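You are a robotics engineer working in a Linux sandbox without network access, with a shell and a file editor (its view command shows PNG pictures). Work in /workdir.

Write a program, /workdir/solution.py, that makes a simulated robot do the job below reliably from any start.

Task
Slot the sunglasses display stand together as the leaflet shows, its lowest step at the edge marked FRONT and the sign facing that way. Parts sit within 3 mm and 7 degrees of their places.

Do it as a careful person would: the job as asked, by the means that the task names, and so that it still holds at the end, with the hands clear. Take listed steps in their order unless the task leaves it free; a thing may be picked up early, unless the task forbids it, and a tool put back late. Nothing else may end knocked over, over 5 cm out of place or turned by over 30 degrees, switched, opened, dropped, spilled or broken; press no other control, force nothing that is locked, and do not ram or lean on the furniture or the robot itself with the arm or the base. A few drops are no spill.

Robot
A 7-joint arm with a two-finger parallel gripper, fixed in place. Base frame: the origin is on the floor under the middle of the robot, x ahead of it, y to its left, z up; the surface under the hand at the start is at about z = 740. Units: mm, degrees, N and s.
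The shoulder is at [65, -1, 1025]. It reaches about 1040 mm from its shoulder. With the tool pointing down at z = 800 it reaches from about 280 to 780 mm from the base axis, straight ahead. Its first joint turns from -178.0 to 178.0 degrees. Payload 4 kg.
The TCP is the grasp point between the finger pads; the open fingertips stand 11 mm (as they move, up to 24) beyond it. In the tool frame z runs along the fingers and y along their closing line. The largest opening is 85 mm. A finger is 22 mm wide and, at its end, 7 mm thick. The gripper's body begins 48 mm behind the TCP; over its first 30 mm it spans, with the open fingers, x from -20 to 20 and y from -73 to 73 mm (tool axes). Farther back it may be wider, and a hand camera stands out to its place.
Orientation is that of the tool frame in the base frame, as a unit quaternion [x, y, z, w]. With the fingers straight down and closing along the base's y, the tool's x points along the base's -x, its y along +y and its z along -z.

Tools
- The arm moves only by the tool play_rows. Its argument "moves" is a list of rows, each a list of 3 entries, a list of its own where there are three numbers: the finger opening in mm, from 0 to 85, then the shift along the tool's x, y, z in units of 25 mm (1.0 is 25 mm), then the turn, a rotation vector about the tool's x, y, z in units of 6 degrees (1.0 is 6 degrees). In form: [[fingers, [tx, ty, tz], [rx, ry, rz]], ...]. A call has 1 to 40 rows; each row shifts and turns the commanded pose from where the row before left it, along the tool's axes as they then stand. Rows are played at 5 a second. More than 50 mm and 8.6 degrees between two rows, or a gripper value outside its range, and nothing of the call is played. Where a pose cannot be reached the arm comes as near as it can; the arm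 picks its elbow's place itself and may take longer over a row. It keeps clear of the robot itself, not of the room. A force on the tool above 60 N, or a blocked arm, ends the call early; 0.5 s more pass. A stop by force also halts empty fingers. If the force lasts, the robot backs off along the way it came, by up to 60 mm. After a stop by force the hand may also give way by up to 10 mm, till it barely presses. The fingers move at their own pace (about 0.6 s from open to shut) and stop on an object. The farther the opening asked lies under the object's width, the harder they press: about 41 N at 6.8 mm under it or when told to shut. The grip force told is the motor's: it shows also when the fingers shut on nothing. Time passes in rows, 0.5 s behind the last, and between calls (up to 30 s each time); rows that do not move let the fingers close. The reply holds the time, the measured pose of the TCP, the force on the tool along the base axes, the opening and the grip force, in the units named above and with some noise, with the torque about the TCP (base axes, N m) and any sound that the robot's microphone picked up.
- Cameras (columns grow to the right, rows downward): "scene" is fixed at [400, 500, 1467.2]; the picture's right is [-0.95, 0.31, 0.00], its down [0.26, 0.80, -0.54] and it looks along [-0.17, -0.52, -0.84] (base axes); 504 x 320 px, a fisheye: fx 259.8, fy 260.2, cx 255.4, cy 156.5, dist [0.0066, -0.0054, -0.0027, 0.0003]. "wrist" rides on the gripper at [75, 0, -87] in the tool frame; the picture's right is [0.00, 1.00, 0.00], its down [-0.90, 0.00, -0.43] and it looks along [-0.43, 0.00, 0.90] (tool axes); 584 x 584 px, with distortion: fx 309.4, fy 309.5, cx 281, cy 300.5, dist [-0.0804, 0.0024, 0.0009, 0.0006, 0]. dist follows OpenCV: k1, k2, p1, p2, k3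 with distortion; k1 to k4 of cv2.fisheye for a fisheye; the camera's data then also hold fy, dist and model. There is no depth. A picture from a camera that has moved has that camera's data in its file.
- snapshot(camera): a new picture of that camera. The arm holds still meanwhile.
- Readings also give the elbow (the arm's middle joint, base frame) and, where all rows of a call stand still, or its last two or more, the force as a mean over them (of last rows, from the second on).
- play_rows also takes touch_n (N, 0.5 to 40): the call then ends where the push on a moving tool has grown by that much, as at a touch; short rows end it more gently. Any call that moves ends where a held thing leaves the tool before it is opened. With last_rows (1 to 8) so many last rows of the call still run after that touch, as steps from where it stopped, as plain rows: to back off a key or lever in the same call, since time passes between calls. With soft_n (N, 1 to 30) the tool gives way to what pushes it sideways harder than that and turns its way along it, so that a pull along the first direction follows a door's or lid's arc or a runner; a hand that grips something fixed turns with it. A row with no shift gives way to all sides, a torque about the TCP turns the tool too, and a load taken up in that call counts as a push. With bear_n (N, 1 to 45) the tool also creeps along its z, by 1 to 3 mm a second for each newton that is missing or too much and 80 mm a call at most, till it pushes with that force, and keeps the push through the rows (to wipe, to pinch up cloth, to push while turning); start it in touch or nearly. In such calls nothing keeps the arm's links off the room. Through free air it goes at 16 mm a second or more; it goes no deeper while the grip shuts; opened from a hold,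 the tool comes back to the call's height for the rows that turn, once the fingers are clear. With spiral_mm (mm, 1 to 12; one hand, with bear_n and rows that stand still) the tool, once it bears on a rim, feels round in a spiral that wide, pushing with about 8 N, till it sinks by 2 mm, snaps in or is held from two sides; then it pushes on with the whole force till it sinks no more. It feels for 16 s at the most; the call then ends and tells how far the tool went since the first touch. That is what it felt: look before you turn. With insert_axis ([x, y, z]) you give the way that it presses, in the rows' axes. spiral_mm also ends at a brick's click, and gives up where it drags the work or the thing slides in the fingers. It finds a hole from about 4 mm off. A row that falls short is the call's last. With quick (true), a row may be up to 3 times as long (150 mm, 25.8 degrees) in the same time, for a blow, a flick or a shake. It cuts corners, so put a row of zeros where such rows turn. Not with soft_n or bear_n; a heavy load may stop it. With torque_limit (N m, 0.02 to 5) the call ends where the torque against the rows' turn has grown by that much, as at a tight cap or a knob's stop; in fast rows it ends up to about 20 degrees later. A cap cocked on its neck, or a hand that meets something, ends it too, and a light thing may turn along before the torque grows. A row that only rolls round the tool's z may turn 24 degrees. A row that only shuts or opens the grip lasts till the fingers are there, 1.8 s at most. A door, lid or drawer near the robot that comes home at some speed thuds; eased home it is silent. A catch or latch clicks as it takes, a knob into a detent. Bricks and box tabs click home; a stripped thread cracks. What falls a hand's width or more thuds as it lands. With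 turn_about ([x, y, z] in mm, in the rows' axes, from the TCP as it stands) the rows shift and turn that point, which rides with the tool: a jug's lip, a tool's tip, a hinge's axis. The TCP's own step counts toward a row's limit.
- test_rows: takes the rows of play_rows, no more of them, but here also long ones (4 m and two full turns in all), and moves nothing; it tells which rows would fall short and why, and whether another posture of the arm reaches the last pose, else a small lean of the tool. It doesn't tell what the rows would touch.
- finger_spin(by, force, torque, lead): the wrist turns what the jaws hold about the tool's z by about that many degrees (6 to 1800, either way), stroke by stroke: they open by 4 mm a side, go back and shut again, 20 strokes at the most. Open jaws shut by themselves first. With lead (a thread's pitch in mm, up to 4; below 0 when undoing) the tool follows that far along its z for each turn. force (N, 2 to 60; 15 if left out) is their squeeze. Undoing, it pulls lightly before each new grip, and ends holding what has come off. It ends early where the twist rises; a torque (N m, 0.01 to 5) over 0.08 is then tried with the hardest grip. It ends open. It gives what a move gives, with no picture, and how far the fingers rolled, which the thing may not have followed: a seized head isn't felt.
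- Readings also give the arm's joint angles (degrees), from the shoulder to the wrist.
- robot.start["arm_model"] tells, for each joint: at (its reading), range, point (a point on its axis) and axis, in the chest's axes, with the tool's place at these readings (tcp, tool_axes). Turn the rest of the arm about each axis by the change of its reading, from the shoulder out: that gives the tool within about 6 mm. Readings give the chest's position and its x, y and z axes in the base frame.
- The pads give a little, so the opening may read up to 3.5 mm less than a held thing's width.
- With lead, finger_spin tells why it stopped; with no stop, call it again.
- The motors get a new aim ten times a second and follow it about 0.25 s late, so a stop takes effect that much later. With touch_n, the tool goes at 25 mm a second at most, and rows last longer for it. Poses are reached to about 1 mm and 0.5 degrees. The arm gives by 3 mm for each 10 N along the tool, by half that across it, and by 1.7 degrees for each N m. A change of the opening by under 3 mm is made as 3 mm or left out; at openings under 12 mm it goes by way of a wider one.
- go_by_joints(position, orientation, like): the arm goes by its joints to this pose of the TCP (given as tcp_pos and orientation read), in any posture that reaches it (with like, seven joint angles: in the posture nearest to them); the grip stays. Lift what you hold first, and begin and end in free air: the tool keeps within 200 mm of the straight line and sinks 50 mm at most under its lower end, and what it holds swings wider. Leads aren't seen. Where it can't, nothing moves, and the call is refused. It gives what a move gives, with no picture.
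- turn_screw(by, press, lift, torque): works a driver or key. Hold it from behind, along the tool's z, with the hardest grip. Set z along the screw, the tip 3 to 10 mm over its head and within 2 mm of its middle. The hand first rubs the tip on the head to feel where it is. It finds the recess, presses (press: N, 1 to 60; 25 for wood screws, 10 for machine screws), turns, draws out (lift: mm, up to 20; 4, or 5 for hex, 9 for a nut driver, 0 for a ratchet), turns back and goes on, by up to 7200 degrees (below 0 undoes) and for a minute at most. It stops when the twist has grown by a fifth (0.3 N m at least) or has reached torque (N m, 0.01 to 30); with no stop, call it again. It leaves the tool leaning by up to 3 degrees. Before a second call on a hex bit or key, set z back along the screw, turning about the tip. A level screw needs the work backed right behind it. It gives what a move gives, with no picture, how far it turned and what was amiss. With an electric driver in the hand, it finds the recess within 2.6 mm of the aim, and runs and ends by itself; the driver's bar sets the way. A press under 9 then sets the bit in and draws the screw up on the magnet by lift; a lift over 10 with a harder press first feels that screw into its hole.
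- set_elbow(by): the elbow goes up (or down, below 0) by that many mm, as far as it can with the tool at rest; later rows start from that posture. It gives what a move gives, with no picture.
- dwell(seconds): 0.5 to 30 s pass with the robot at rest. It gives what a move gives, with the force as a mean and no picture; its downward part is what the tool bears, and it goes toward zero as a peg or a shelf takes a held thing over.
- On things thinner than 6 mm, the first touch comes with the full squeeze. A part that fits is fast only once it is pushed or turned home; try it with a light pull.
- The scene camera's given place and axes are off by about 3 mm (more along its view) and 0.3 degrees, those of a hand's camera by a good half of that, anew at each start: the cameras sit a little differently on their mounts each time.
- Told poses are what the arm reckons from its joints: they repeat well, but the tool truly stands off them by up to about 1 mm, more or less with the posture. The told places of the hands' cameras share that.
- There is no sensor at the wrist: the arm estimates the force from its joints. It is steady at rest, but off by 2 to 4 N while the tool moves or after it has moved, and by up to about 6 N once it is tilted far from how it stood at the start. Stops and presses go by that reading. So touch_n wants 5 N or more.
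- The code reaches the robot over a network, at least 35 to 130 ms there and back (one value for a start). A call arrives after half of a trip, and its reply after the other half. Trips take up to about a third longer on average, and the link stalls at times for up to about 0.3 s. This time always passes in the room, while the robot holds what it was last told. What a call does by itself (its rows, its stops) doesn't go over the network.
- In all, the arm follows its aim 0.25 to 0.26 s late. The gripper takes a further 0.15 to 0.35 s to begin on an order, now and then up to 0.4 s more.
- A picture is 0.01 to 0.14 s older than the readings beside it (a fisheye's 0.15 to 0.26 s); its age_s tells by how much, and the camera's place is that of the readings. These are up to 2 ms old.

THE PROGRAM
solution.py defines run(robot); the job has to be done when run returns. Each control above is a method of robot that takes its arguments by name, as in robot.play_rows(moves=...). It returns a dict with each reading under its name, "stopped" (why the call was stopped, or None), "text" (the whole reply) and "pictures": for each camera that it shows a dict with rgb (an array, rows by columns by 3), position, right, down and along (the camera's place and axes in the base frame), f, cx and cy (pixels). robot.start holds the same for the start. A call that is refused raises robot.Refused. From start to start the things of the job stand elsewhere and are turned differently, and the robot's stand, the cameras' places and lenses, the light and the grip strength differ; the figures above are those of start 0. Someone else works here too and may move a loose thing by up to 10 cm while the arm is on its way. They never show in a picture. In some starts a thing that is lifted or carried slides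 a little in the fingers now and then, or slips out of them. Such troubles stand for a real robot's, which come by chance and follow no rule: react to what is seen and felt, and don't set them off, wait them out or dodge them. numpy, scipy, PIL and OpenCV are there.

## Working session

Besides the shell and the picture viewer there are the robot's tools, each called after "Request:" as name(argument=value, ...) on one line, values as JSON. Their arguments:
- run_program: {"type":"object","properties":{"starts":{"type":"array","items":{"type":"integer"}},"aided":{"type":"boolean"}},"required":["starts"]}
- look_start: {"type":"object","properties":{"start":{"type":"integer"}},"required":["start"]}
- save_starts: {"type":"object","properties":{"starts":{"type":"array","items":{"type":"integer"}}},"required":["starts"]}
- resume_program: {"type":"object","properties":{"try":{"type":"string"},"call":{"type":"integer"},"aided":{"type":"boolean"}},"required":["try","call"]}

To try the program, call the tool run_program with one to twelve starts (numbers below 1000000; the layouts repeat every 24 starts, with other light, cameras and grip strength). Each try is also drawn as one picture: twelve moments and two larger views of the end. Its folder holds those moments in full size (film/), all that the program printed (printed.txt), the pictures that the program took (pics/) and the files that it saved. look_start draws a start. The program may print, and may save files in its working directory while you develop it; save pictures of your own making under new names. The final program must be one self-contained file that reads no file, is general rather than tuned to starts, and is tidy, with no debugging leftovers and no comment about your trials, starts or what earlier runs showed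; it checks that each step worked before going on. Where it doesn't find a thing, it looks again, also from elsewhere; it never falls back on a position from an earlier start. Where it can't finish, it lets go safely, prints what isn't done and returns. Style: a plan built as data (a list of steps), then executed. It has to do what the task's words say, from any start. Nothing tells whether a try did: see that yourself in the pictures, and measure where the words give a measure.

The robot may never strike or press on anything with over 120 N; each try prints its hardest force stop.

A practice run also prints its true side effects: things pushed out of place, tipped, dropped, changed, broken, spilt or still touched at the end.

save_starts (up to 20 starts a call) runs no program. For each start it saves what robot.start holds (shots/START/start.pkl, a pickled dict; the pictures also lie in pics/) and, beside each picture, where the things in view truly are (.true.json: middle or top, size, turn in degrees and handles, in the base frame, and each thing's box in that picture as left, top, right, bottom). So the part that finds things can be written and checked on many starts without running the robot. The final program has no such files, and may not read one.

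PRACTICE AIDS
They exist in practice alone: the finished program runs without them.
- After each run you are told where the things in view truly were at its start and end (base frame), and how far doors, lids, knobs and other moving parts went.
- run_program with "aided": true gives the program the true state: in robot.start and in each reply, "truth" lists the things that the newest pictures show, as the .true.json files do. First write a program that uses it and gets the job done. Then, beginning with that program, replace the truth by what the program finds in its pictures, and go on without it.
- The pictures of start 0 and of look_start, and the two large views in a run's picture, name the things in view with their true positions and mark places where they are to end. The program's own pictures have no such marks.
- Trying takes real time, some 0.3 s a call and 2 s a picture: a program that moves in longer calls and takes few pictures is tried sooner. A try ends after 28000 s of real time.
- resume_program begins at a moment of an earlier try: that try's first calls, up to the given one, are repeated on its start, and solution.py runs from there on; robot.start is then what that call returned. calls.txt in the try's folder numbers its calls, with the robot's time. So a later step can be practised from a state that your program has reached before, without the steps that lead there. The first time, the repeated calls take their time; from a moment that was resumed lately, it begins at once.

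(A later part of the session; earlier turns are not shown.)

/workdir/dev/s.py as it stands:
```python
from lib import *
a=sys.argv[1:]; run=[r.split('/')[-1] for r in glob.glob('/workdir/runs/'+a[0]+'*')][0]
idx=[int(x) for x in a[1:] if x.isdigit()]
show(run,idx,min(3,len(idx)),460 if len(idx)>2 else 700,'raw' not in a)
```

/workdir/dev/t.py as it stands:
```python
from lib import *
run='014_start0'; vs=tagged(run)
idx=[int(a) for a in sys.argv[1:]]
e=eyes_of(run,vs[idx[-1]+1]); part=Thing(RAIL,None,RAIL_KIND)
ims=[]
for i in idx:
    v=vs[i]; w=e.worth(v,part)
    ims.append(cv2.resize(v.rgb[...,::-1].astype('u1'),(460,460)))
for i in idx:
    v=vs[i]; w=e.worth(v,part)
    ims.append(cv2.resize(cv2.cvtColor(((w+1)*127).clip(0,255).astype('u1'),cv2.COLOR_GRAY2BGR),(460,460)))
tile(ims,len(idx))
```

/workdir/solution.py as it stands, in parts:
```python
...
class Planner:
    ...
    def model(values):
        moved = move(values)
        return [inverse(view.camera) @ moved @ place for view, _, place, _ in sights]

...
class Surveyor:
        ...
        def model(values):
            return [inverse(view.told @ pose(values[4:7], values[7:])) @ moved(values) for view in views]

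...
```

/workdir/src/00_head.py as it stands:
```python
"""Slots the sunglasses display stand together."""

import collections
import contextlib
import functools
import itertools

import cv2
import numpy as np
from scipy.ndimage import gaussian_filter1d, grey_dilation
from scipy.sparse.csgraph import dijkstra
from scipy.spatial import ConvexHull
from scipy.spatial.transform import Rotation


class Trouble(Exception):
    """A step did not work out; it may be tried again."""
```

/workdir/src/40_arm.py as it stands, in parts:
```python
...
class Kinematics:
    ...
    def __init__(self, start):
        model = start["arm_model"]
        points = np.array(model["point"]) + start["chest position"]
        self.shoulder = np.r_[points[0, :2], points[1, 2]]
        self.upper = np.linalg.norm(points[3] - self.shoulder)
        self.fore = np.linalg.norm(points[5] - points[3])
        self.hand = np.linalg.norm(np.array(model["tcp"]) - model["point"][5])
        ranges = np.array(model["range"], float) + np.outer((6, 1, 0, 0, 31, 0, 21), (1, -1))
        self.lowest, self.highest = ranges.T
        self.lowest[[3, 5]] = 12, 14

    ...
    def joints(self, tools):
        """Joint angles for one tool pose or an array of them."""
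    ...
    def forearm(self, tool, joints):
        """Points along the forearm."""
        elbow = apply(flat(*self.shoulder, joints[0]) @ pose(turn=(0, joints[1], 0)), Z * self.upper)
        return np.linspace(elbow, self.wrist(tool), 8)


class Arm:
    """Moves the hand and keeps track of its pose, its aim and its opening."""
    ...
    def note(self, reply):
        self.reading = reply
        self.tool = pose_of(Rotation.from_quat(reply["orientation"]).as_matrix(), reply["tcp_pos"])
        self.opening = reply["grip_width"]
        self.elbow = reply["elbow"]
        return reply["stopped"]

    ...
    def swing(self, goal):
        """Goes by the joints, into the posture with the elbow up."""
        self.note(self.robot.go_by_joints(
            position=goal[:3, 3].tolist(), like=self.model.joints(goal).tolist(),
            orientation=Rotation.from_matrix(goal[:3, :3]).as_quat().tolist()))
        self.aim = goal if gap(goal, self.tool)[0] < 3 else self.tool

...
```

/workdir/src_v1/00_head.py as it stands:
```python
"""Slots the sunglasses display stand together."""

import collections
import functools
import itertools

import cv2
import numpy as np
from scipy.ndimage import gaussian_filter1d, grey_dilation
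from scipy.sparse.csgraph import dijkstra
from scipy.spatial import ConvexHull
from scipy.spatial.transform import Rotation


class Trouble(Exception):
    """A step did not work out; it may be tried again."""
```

View /workdir/dev/a.png

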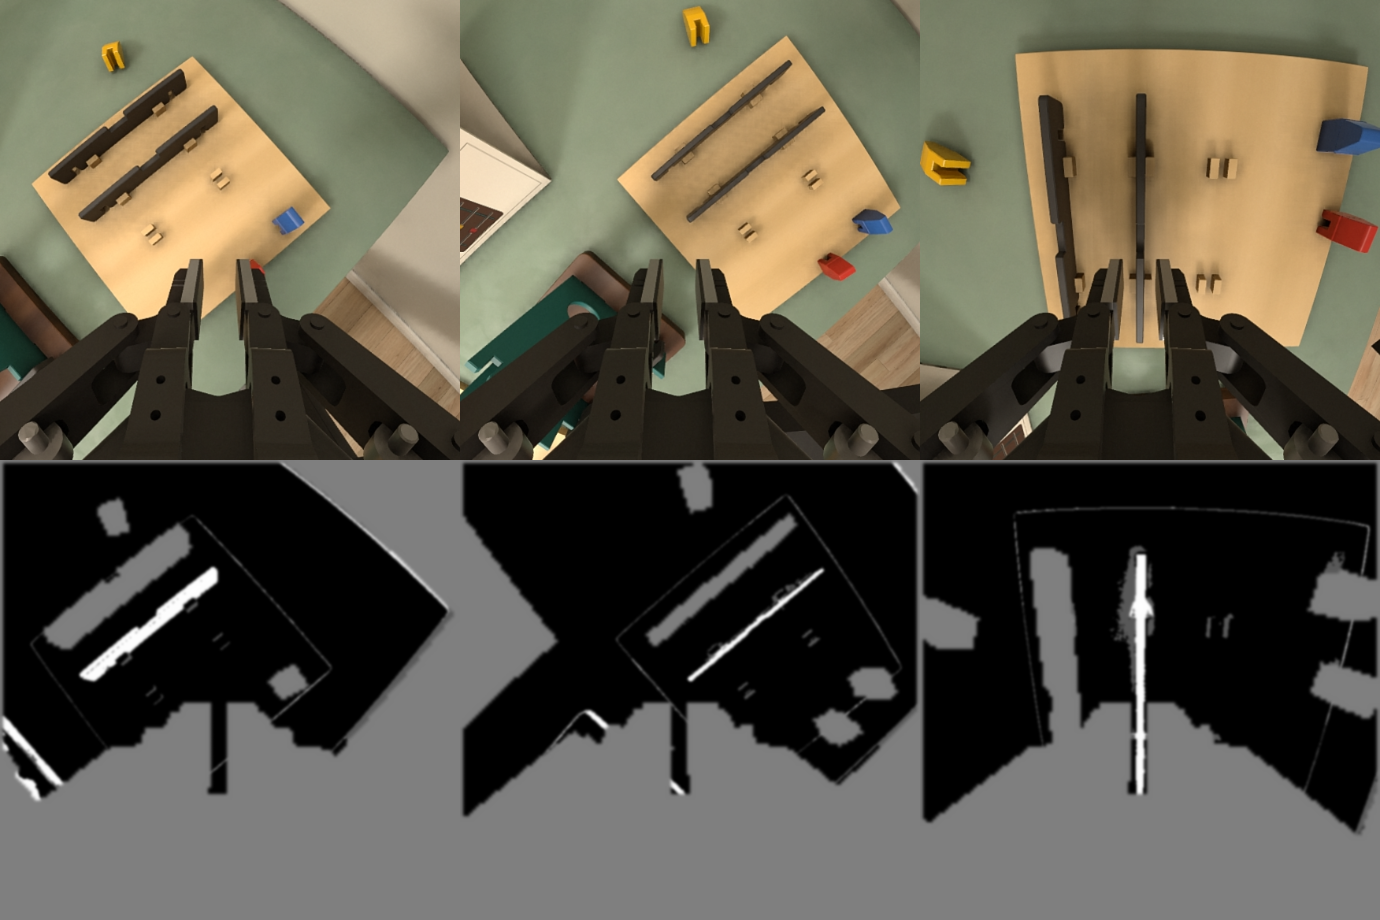

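```bash
cd /workdir; python3 dev/t.py 31 32 33
```

```text
(no output)
```

View /workdir/dev/a.png

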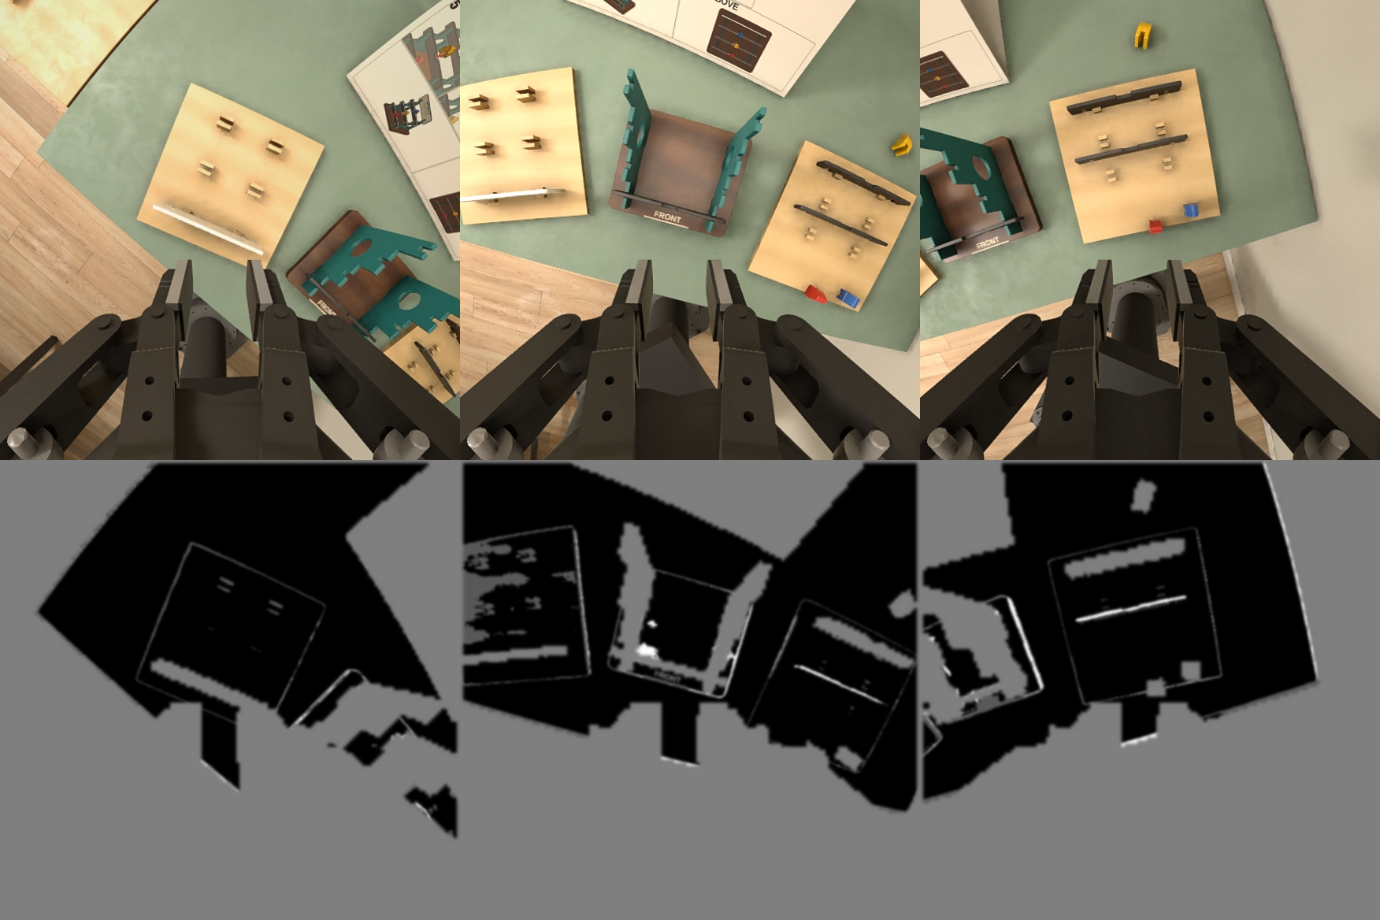

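```bash
cd /workdir; grep -h "fit take\|took False" runs/014_start*/log.txt | cut -c1-130 | grep -v REST; grep -h "fit spot_in" runs/014_start12/log.txt | head -16 | cut -c1-130; sed -n 128,180p runs/014_start0/log.txt | grep -v "went\|grip" | cut -c1-150
```

```text
  49.6   fit take SIDE 1 [-2.32  0.87 -0.   -0.18 -0.06  0.19] 288 0.81 0.4 ok
  78.4   fit take SIDE 1 [-1.2   0.44 -0.   -0.47 -0.04 -0.29] 289 0.89 0.45 ok
 127.1   fit take SIDE 1 [0.7  1.34 0.01 0.89 0.01 1.34] 300 0.83 0.62 ok
 181.4   fit take RAIL 1 [ 0.67  1.69  0.04 -0.09 -0.   -0.22] 152 0.98 0.97 ok
 219.2   fit take RAIL 1 [-0.5   0.09 -0.02 -0.87 -0.01 -0.09] 175 0.98 0.97 ok
 402.0   fit take RAIL 1 [-1.94 -1.33 -0.04 -0.05  0.13 -0.88] 89 0.3 0.1 BAD
 402.0   took False
  38.7   fit take SIDE 1 [-0.28 -0.28  0.01  0.12  0.    0.63] 292 0.83 0.49 ok
  66.7   fit take SIDE 1 [-0.78  0.11 -0.01  0.2  -0.06  0.58] 291 0.84 0.43 ok
 141.2   fit take SIDE 1 [-0.6  -0.85  0.01  0.42 -0.    0.63] 298 0.89 0.69 ok
 168.1   fit take RAIL 1 [ 0.92 -0.17  0.03 -0.54 -0.01 -0.03] 172 0.98 0.97 ok
 208.2   fit take RAIL 1 [-0.11 -1.39  0.03  0.59  0.01 -0.24] 171 0.9 0.35 ok
 208.2   took False
 229.5   fit take RAIL 1 [-0.13  0.88  0.02 -0.3   0.01 -0.07] 174 0.92 0.74 ok
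 300.0   fit take RAIL 1 [ 0.51  0.2   0.02 -0.62 -0.01 -0.16] 191 0.98 0.93 ok
 332.2   fit take RAIL 1 [ 0.64 -1.09  0.03  0.09  0.03  0.05] 171 0.95 0.8 ok
 562.5   took False
 719.4   fit take SIGN 1 [ 2.    0.57 -0.03  0.11  0.02 -0.06] 138 0.92 0.18 ok
 719.4   took False
 738.5   fit take SIGN 1 [-0.93 -1.1   0.01 -0.13  0.02  0.13] 143 0.93 0.32 ok
 738.5   took False
 757.6   fit take SIGN 1 [-0.24  0.1   0.02  0.14 -0.03 -0.06] 129 0.98 0.98 ok
 845.9   fit take SIGN 1 [-0.25 -0.65  0.01  0.27  0.02  0.2 ] 194 0.96 0.3 ok
 845.9   took False
 865.2   fit take SIGN 1 [-0.49  0.42  0.01  0.   -0.02 -0.05] 128 0.95 0.37 ok
  17.0   fit spot_in_holder SIGN 1 [-8.19  0.09  0.   -0.19  0.   -0.22] 237 0.64 0.4 ok
  17.0   fit spot_in_holder SIDE 1 [-0.71 -0.36  0.   -1.15  0.   -1.46] 437 0.75 0.75 ok
  17.0   fit spot_in_holder SIDE 1 [ 2.71  0.3   0.   -0.05  0.   -1.41] 439 0.32 0.15 BAD
  17.0   fit spot_in_holder SIDE 1 [-0.67 -0.36  0.   -0.28  0.   -0.81] 481 0.8 0.81 ok
  17.0   fit spot_in_holder SIDE 1 [-0.73 -0.38  0.    0.16  0.    0.55] 488 0.2 0.12 BAD
  17.0   fit spot_in_holder RAIL 1 [ 0.4   1.39  0.    1.31  0.   -0.21] 311 0.72 0.44 ok
  17.0   fit spot_in_holder RAIL 1 [0.19 0.32 0.   1.92 0.   0.11] 411 0.62 0.46 ok
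  17.0   fit spot_in_holder RAIL 1 [ 0.02  0.3   0.    1.15  0.   -0.12] 362 0.56 0.43 BAD
  31.9   fit spot_in_holder SIGN 1 [-0.23 -0.37  0.   -0.08  0.   -0.1 ] 242 0.93 0.79 ok
  31.9   fit spot_in_holder SIDE 1 [-0.1  -0.01  0.   -0.25  0.   -0.46] 436 0.89 0.75 ok
  31.9   fit spot_in_holder SIDE 1 [ 0.85  0.03  0.    0.05  0.   -0.6 ] 437 0.33 0.09 BAD
  31.9   fit spot_in_holder SIDE 1 [ 0.06  0.01  0.   -0.19  0.   -0.39] 483 0.9 0.85 ok
  31.9   fit spot_in_holder SIDE 1 [-0.19 -0.07  0.    0.22  0.   -0.62] 484 0.21 0.1 BAD
  31.9   fit spot_in_holder RAIL 1 [ 0.38  0.12  0.    0.15  0.   -0.  ] 324 0.94 0.68 ok
  31.9   fit spot_in_holder RAIL 1 [ 0.27  0.09  0.   -0.93  0.   -0.11] 411 0.81 0.5 ok
  31.9   fit spot_in_holder RAIL 1 [ 0.21  0.28  0.    0.09  0.   -0.08] 360 0.85 0.53 ok
 133.8   play glide<feel<take 6  z 950.6 aim 950.6 F [-1.2, 1.1, -2.6] w 25.2 40.5 []
 133.8   took True
 134.9 look#19 aim_at<put<advance
 134.9   fit hold [-0.01  0.27 -0.07 -0.95  1.27  1.15] 265 0.78 0.52
 134.9   fit hold [ 0.97  0.31 -1.3  -0.74  1.19  1.32] 266 0.83 0.58
 134.9   fit hold [ 1.55  0.31 -2.   -0.63  1.16  1.43] 264 0.84 0.58
 134.9   hold [ 0.97  0.31 -1.3 ] [-0.74  1.19  1.32]
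 134.9   fit measure_spot BASE 2 [-0.57  1.13  0.    0.    0.   -0.19] 74 0.92 0.91 ok
 136.1 look#20 aim_at<put<advance
 136.1   fit hold [ 0.03  0.1  -0.02  0.12 -0.01  0.1 ] 265 0.86 0.66
 136.1   fit hold [ 0.77  0.03 -0.89  0.27 -0.06  0.23] 264 0.85 0.63
 136.1   fit hold [ 1.08 -0.04 -1.25  0.32 -0.1   0.25] 264 0.85 0.61
 136.1   hold [ 0.03  0.1  -0.02] [ 0.12 -0.01  0.1 ]
 136.1   fit measure_spot BASE 2 [ 1.58  0.1   0.    0.    0.   -0.24] 87 1.0 1.0 ok
 139.1   play glide<feel<lower 11 stopped in row 6: the force on the tool changed by as much as was aske z 918.4 aim 900.7 F [-1.0, -1.4, 1.5] w 25.2 
 140.3   play glide<lower<put 3  z 918.4 aim 914.5 F [-1.1, -1.1, 7.7] w 25.2 40.8 []
 141.3   play glide<lower<put 2  z 918.4 aim 917.7 F [-0.9, -1.4, 3.4] w 25.2 40.6 []
 141.3   lower False above home 11.7
 143.3 look#21 aim_at<put<advance
 143.3   fit hold [ 0.18  0.12  0.1  -0.    0.21  0.11] 269 0.87 0.67
 143.3   fit hold [ 0.92 -0.03 -0.64  0.1   0.12  0.21] 269 0.87 0.64
 143.3   fit hold [ 1.12 -0.03 -0.89  0.14  0.09  0.25] 268 0.85 0.62
 143.3   hold [0.18 0.12 0.1 ] [-0.    0.21  0.11]
 143.3   fit measure_spot BASE 2 [-1.66  0.05  0.    0.    0.    0.12] 75 0.92 0.89 ok
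 146.5   play glide<feel<lower 11 stopped in row 6: the force on the tool changed by as much as was aske z 918.4 aim 900.7 F [0.4, -1.1, 2.1] w 25.2 4
 147.7   play glide<lower<put 3  z 918.4 aim 914.4 F [-0.2, -2.0, 8.1] w 25.2 41.1 []
 148.7   play glide<lower<put 2  z 918.4 aim 917.7 F [-0.1, -1.1, 4.5] w 25.2 41.1 []
 148.7   lower False above home 11.7
 150.7 look#22 aim_at<put<advance
 150.7   fit hold [ 0.14 -0.08  0.07  0.04 -0.05 -0.08] 268 0.86 0.61
 150.7   fit hold [ 0.74 -0.13 -0.56  0.15 -0.12  0.01] 269 0.86 0.62
 150.7   fit hold [ 1.03 -0.16 -0.9   0.21 -0.15  0.04] 269 0.85 0.64
 150.7   hold [ 0.14 -0.08  0.07] [ 0.04 -0.05 -0.08]
 150.7   fit measure_spot BASE 2 [ 0.12 -0.    0.    0.    0.    0.1 ] 77 0.92 0.91 ok
 153.8   play glide<feel<lower 11 stopped in row 6: the force on the tool changed by as much as was aske z 918.2 aim 900.7 F [-0.8, -0.7, 1.6] w 25.2 
 155.0   play glide<lower<put 3  z 918.2 aim 914.1 F [-1.0, -0.8, 7.8] w 25.2 40.8 []
 155.9   play glide<lower<put 2  z 918.2 aim 917.5 F [-0.5, -0.6, 2.4] w 25.2 40.9 []
 155.9   lower False above home 11.5
 158.0 look#23 aim_at<put<advance
 158.0   fit hold [-0.04 -0.05 -0.08  0.01 -0.03  0.02] 266 0.86 0.61
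 158.0   fit hold [ 0.59 -0.12 -0.88  0.17 -0.12  0.08] 265 0.86 0.61
 158.0   fit hold [ 0.79 -0.12 -1.12  0.23 -0.14  0.11] 265 0.87 0.61
 158.0   hold [-0.04 -0.05 -0.08] [ 0.01 -0.03  0.02]
 158.0   fit measure_spot BASE 2 [ 1.65  0.09  0.    0.    0.   -0.14] 95 1.0 1.0 ok
 162.4   play glide<feel<lower 12 stopped in row 12: the force on the tool changed by as much as was ask z 906.8 aim 900.7 F [-0.6, -0.7, 1.0] w 25.2 
 163.6   play glide<lower<put 3  z 906.8 aim 902.7 F [-1.4, -1.8, 6.5] w 25.2 40.6 []
 164.5   play glide<lower<put 2  z 906.8 aim 906.1 F [-0.8, -1.0, 2.7] w 25.2 40.5 []
 164.5   lower True above home 0.1
```

```bash
cd /workdir; python3 dev/s.py 014_start0 20 21
```

```text
(no output)
```

View /workdir/dev/a.png

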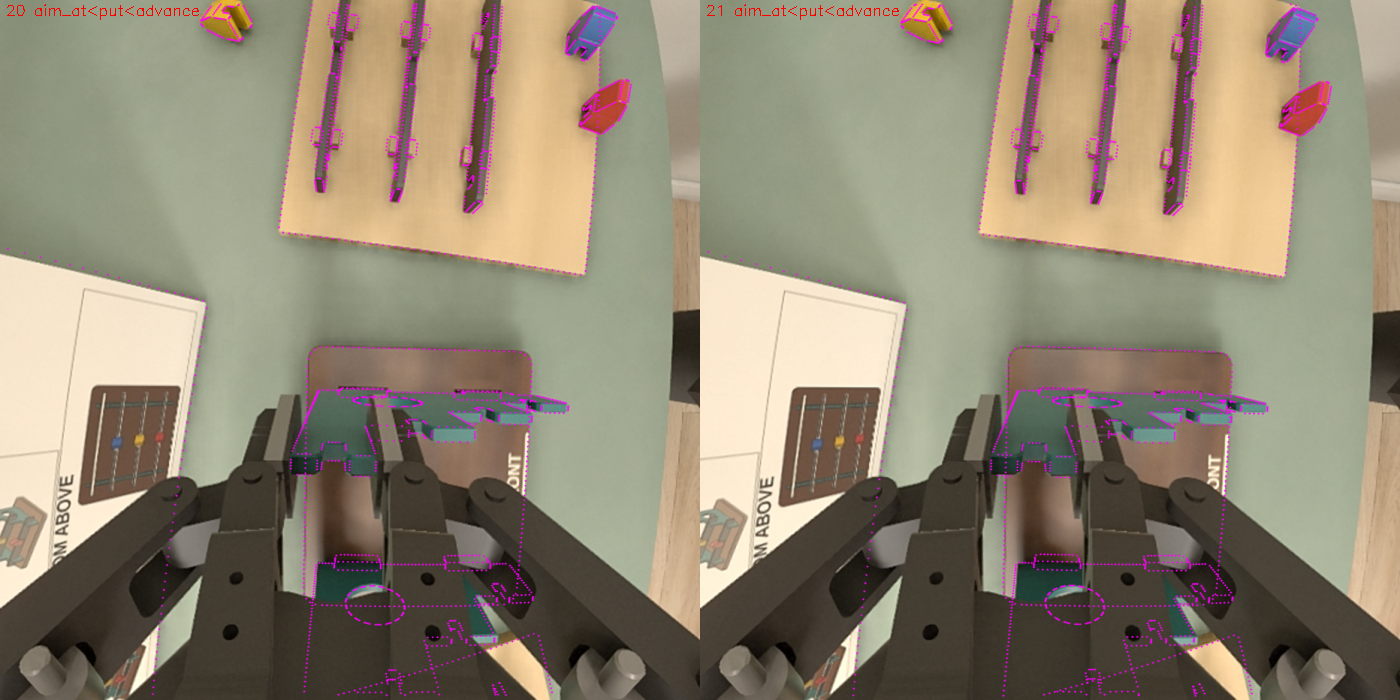

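```bash
cd /workdir; cat src/00_head.py src/10_geometry.py src/20_kit.py src/30_vision.py > solution.py; sed 's/start\["arm_model"\]/MODEL/' src/40_arm.py >> solution.py; python3 - <<'Q' >> solution.py
import pickle
print('MODEL=',pickle.load(open('shots/0/start.pkl','rb'))['arm_model'])
Q
cat >> solution.py <<'Q'
np.set_printoptions(precision=1,suppress=True,linewidth=200)
def run(robot):
    arm=Arm(robot)
    def show(t): print(t,arm.tool[:3,3],np.array(arm.reading['joint angles']),'elbow',arm.elbow,'model',arm.model.joints(arm.tool),arm.model.forearm(arm.tool,arm.model.joints(arm.tool))[0],arm.reading['clock'],arm.reading['stopped'])
    show('start')
    r=robot.set_elbow(by=150); arm.note(r); show('set'); print(r['text'][:300])
    r=robot.set_elbow(by=150); arm.note(r); show('set'); print(r['text'][:300])
    arm.swing(arm.aim); show('swing'); print(arm.reading['text'][:300])
Q
```

```text
(no output)
```

Request:
resume_program(try="014_start0", call=224)

```text
start 0: the program ran to its end; ended at 423 s after 3 calls; force stops 0; side effects: none; picture: runs/015_start0/film.png
truly, at the start (base frame, mm): stepped side middle [103.0, 675.0, 838.0], turned -116.0 degrees; stepped side middle [138.0, 747.0, 838.0], turned -116.0 degrees; cross rail middle [519.0, 239.0, 767.0], turned -51.0 degrees; red nose rest middle [447.0, 171.0, 772.0], turned 33.0 degrees; cross rail middle [564.0, 275.0, 767.0], turned -51.0 degrees; yellow nose rest middle [722.0, 335.0, 750.0], turned 13.0 degrees; cross rail middle [609.0, 312.0, 767.0], turned -51.0 degrees; blue nose rest middle [501.0, 130.0, 772.0], turned -53.0 degrees; header sign middle [66.0, 598.0, 785.0], turned -26.0 degrees; display base middle [335.0, 484.0, 749.0], turned -45.0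 degrees; left display stand parts board middle [101.0, 670.0, 757.0], turned -26.0 degrees
truly, at the end (base frame, mm): stepped side middle [285.0, 533.0, 832.0], turned -45.0 degrees; stepped side middle [385.0, 434.0, 832.0], turned -45.0 degrees; cross rail middle [295.0, 444.0, 786.0], turned -45.0 degrees; red nose rest middle [447.0, 171.0, 772.0], turned 33.0 degrees; cross rail middle [542.0, 265.0, 767.0], turned -51.0 degrees; yellow nose rest middle [722.0, 335.0, 750.0], turned 13.0 degrees; cross rail middle [609.0, 312.0, 767.0], turned -51.0 degrees; blue nose rest middle [501.0, 130.0, 772.0], turned -53.0 degrees; header sign middle [66.0, 598.0, 785.0], turned -26.0 degrees; right display stand parts board middle [535.0, 251.0, 751.0], turned -51.0 degrees; display base middle [335.0, 484.0, 749.0], turned -45.0 degrees
start [337.  240.8 989.4] [104.9 -20.5  61.2 139.3  31.9  15.7 -16.9] elbow [105.0, -134.9, 1421.0] model [ 26.9  -6.3   0.  137.9 -51.   21.8  67.2] [  19.1  -20.9 1443.1] 416.6 None
set [337.4 240.8 989.3] [ 87.1 -12.9  51.3 139.1 -12.9  13.9  28.7] elbow [63.0, -89.3, 1436.0] model [ 27.   -6.2   0.  137.8 -50.7  21.7  66.9] [  19.4  -20.9 1443.1] 419.1 None
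clock: 419.1
tcp_pos: [337.4, 240.8, 989.3]
orientation: [0.856, 0.403, 0.28, -0.16]
force: [2.2, 0.1, 1.4]
ft_torque: [0.1, 0.35, 0.25]
grip_width: 18.0
finger_force: 0.1
joint angles: [87.1, -12.9, 51.3, 139.1, -12.9, 13.9, 28.7]
elbow: [63.0, -89.3, 1436.0]
out of reach, approached as far as the 
set [337.4 240.8 989.2] [ 64.1  -8.6  33.2 138.7 -37.7  17.3  53.8] elbow [40.0, -56.1, 1441.0] model [ 27.1  -6.2   0.  137.8 -50.6  21.6  66.6] [  19.4  -20.9 1443.1] 420.9 None
clock: 420.9
tcp_pos: [337.4, 240.8, 989.2]
orientation: [0.857, 0.402, 0.28, -0.16]
force: [1.7, -0.2, 0.4]
ft_torque: [0.2, 0.13, 0.3]
grip_width: 18.0
finger_force: 0.1
joint angles: [64.1, -8.6, 33.2, 138.7, -37.7, 17.3, 53.8]
elbow: [40.0, -56.1, 1441.0]
out of reach, approached as far as the a
swing [338.1 240.9 989.3] [ 26.6  -6.1   0.1 137.7 -51.1  22.1  67.5] elbow [21.8, -25.0, 1443.0] model [ 26.8  -6.1   0.  137.7 -51.   21.8  67.2] [  20.2  -20.3 1443.2] 423.3 None
clock: 423.3
tcp_pos: [338.1, 240.9, 989.3]
orientation: [0.857, 0.403, 0.28, -0.161]
force: [3.0, -1.4, 0.4]
ft_torque: [0.27, 0.06, 0.43]
grip_width: 18.0
finger_force: 0.1
joint angles: [26.6, -6.1, 0.1, 137.7, -51.1, 22.1, 67.5]
elbow: [21.8, -25.0, 1443.0]
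chest position: [0.1, -0.1, 1024.8]
ch
```

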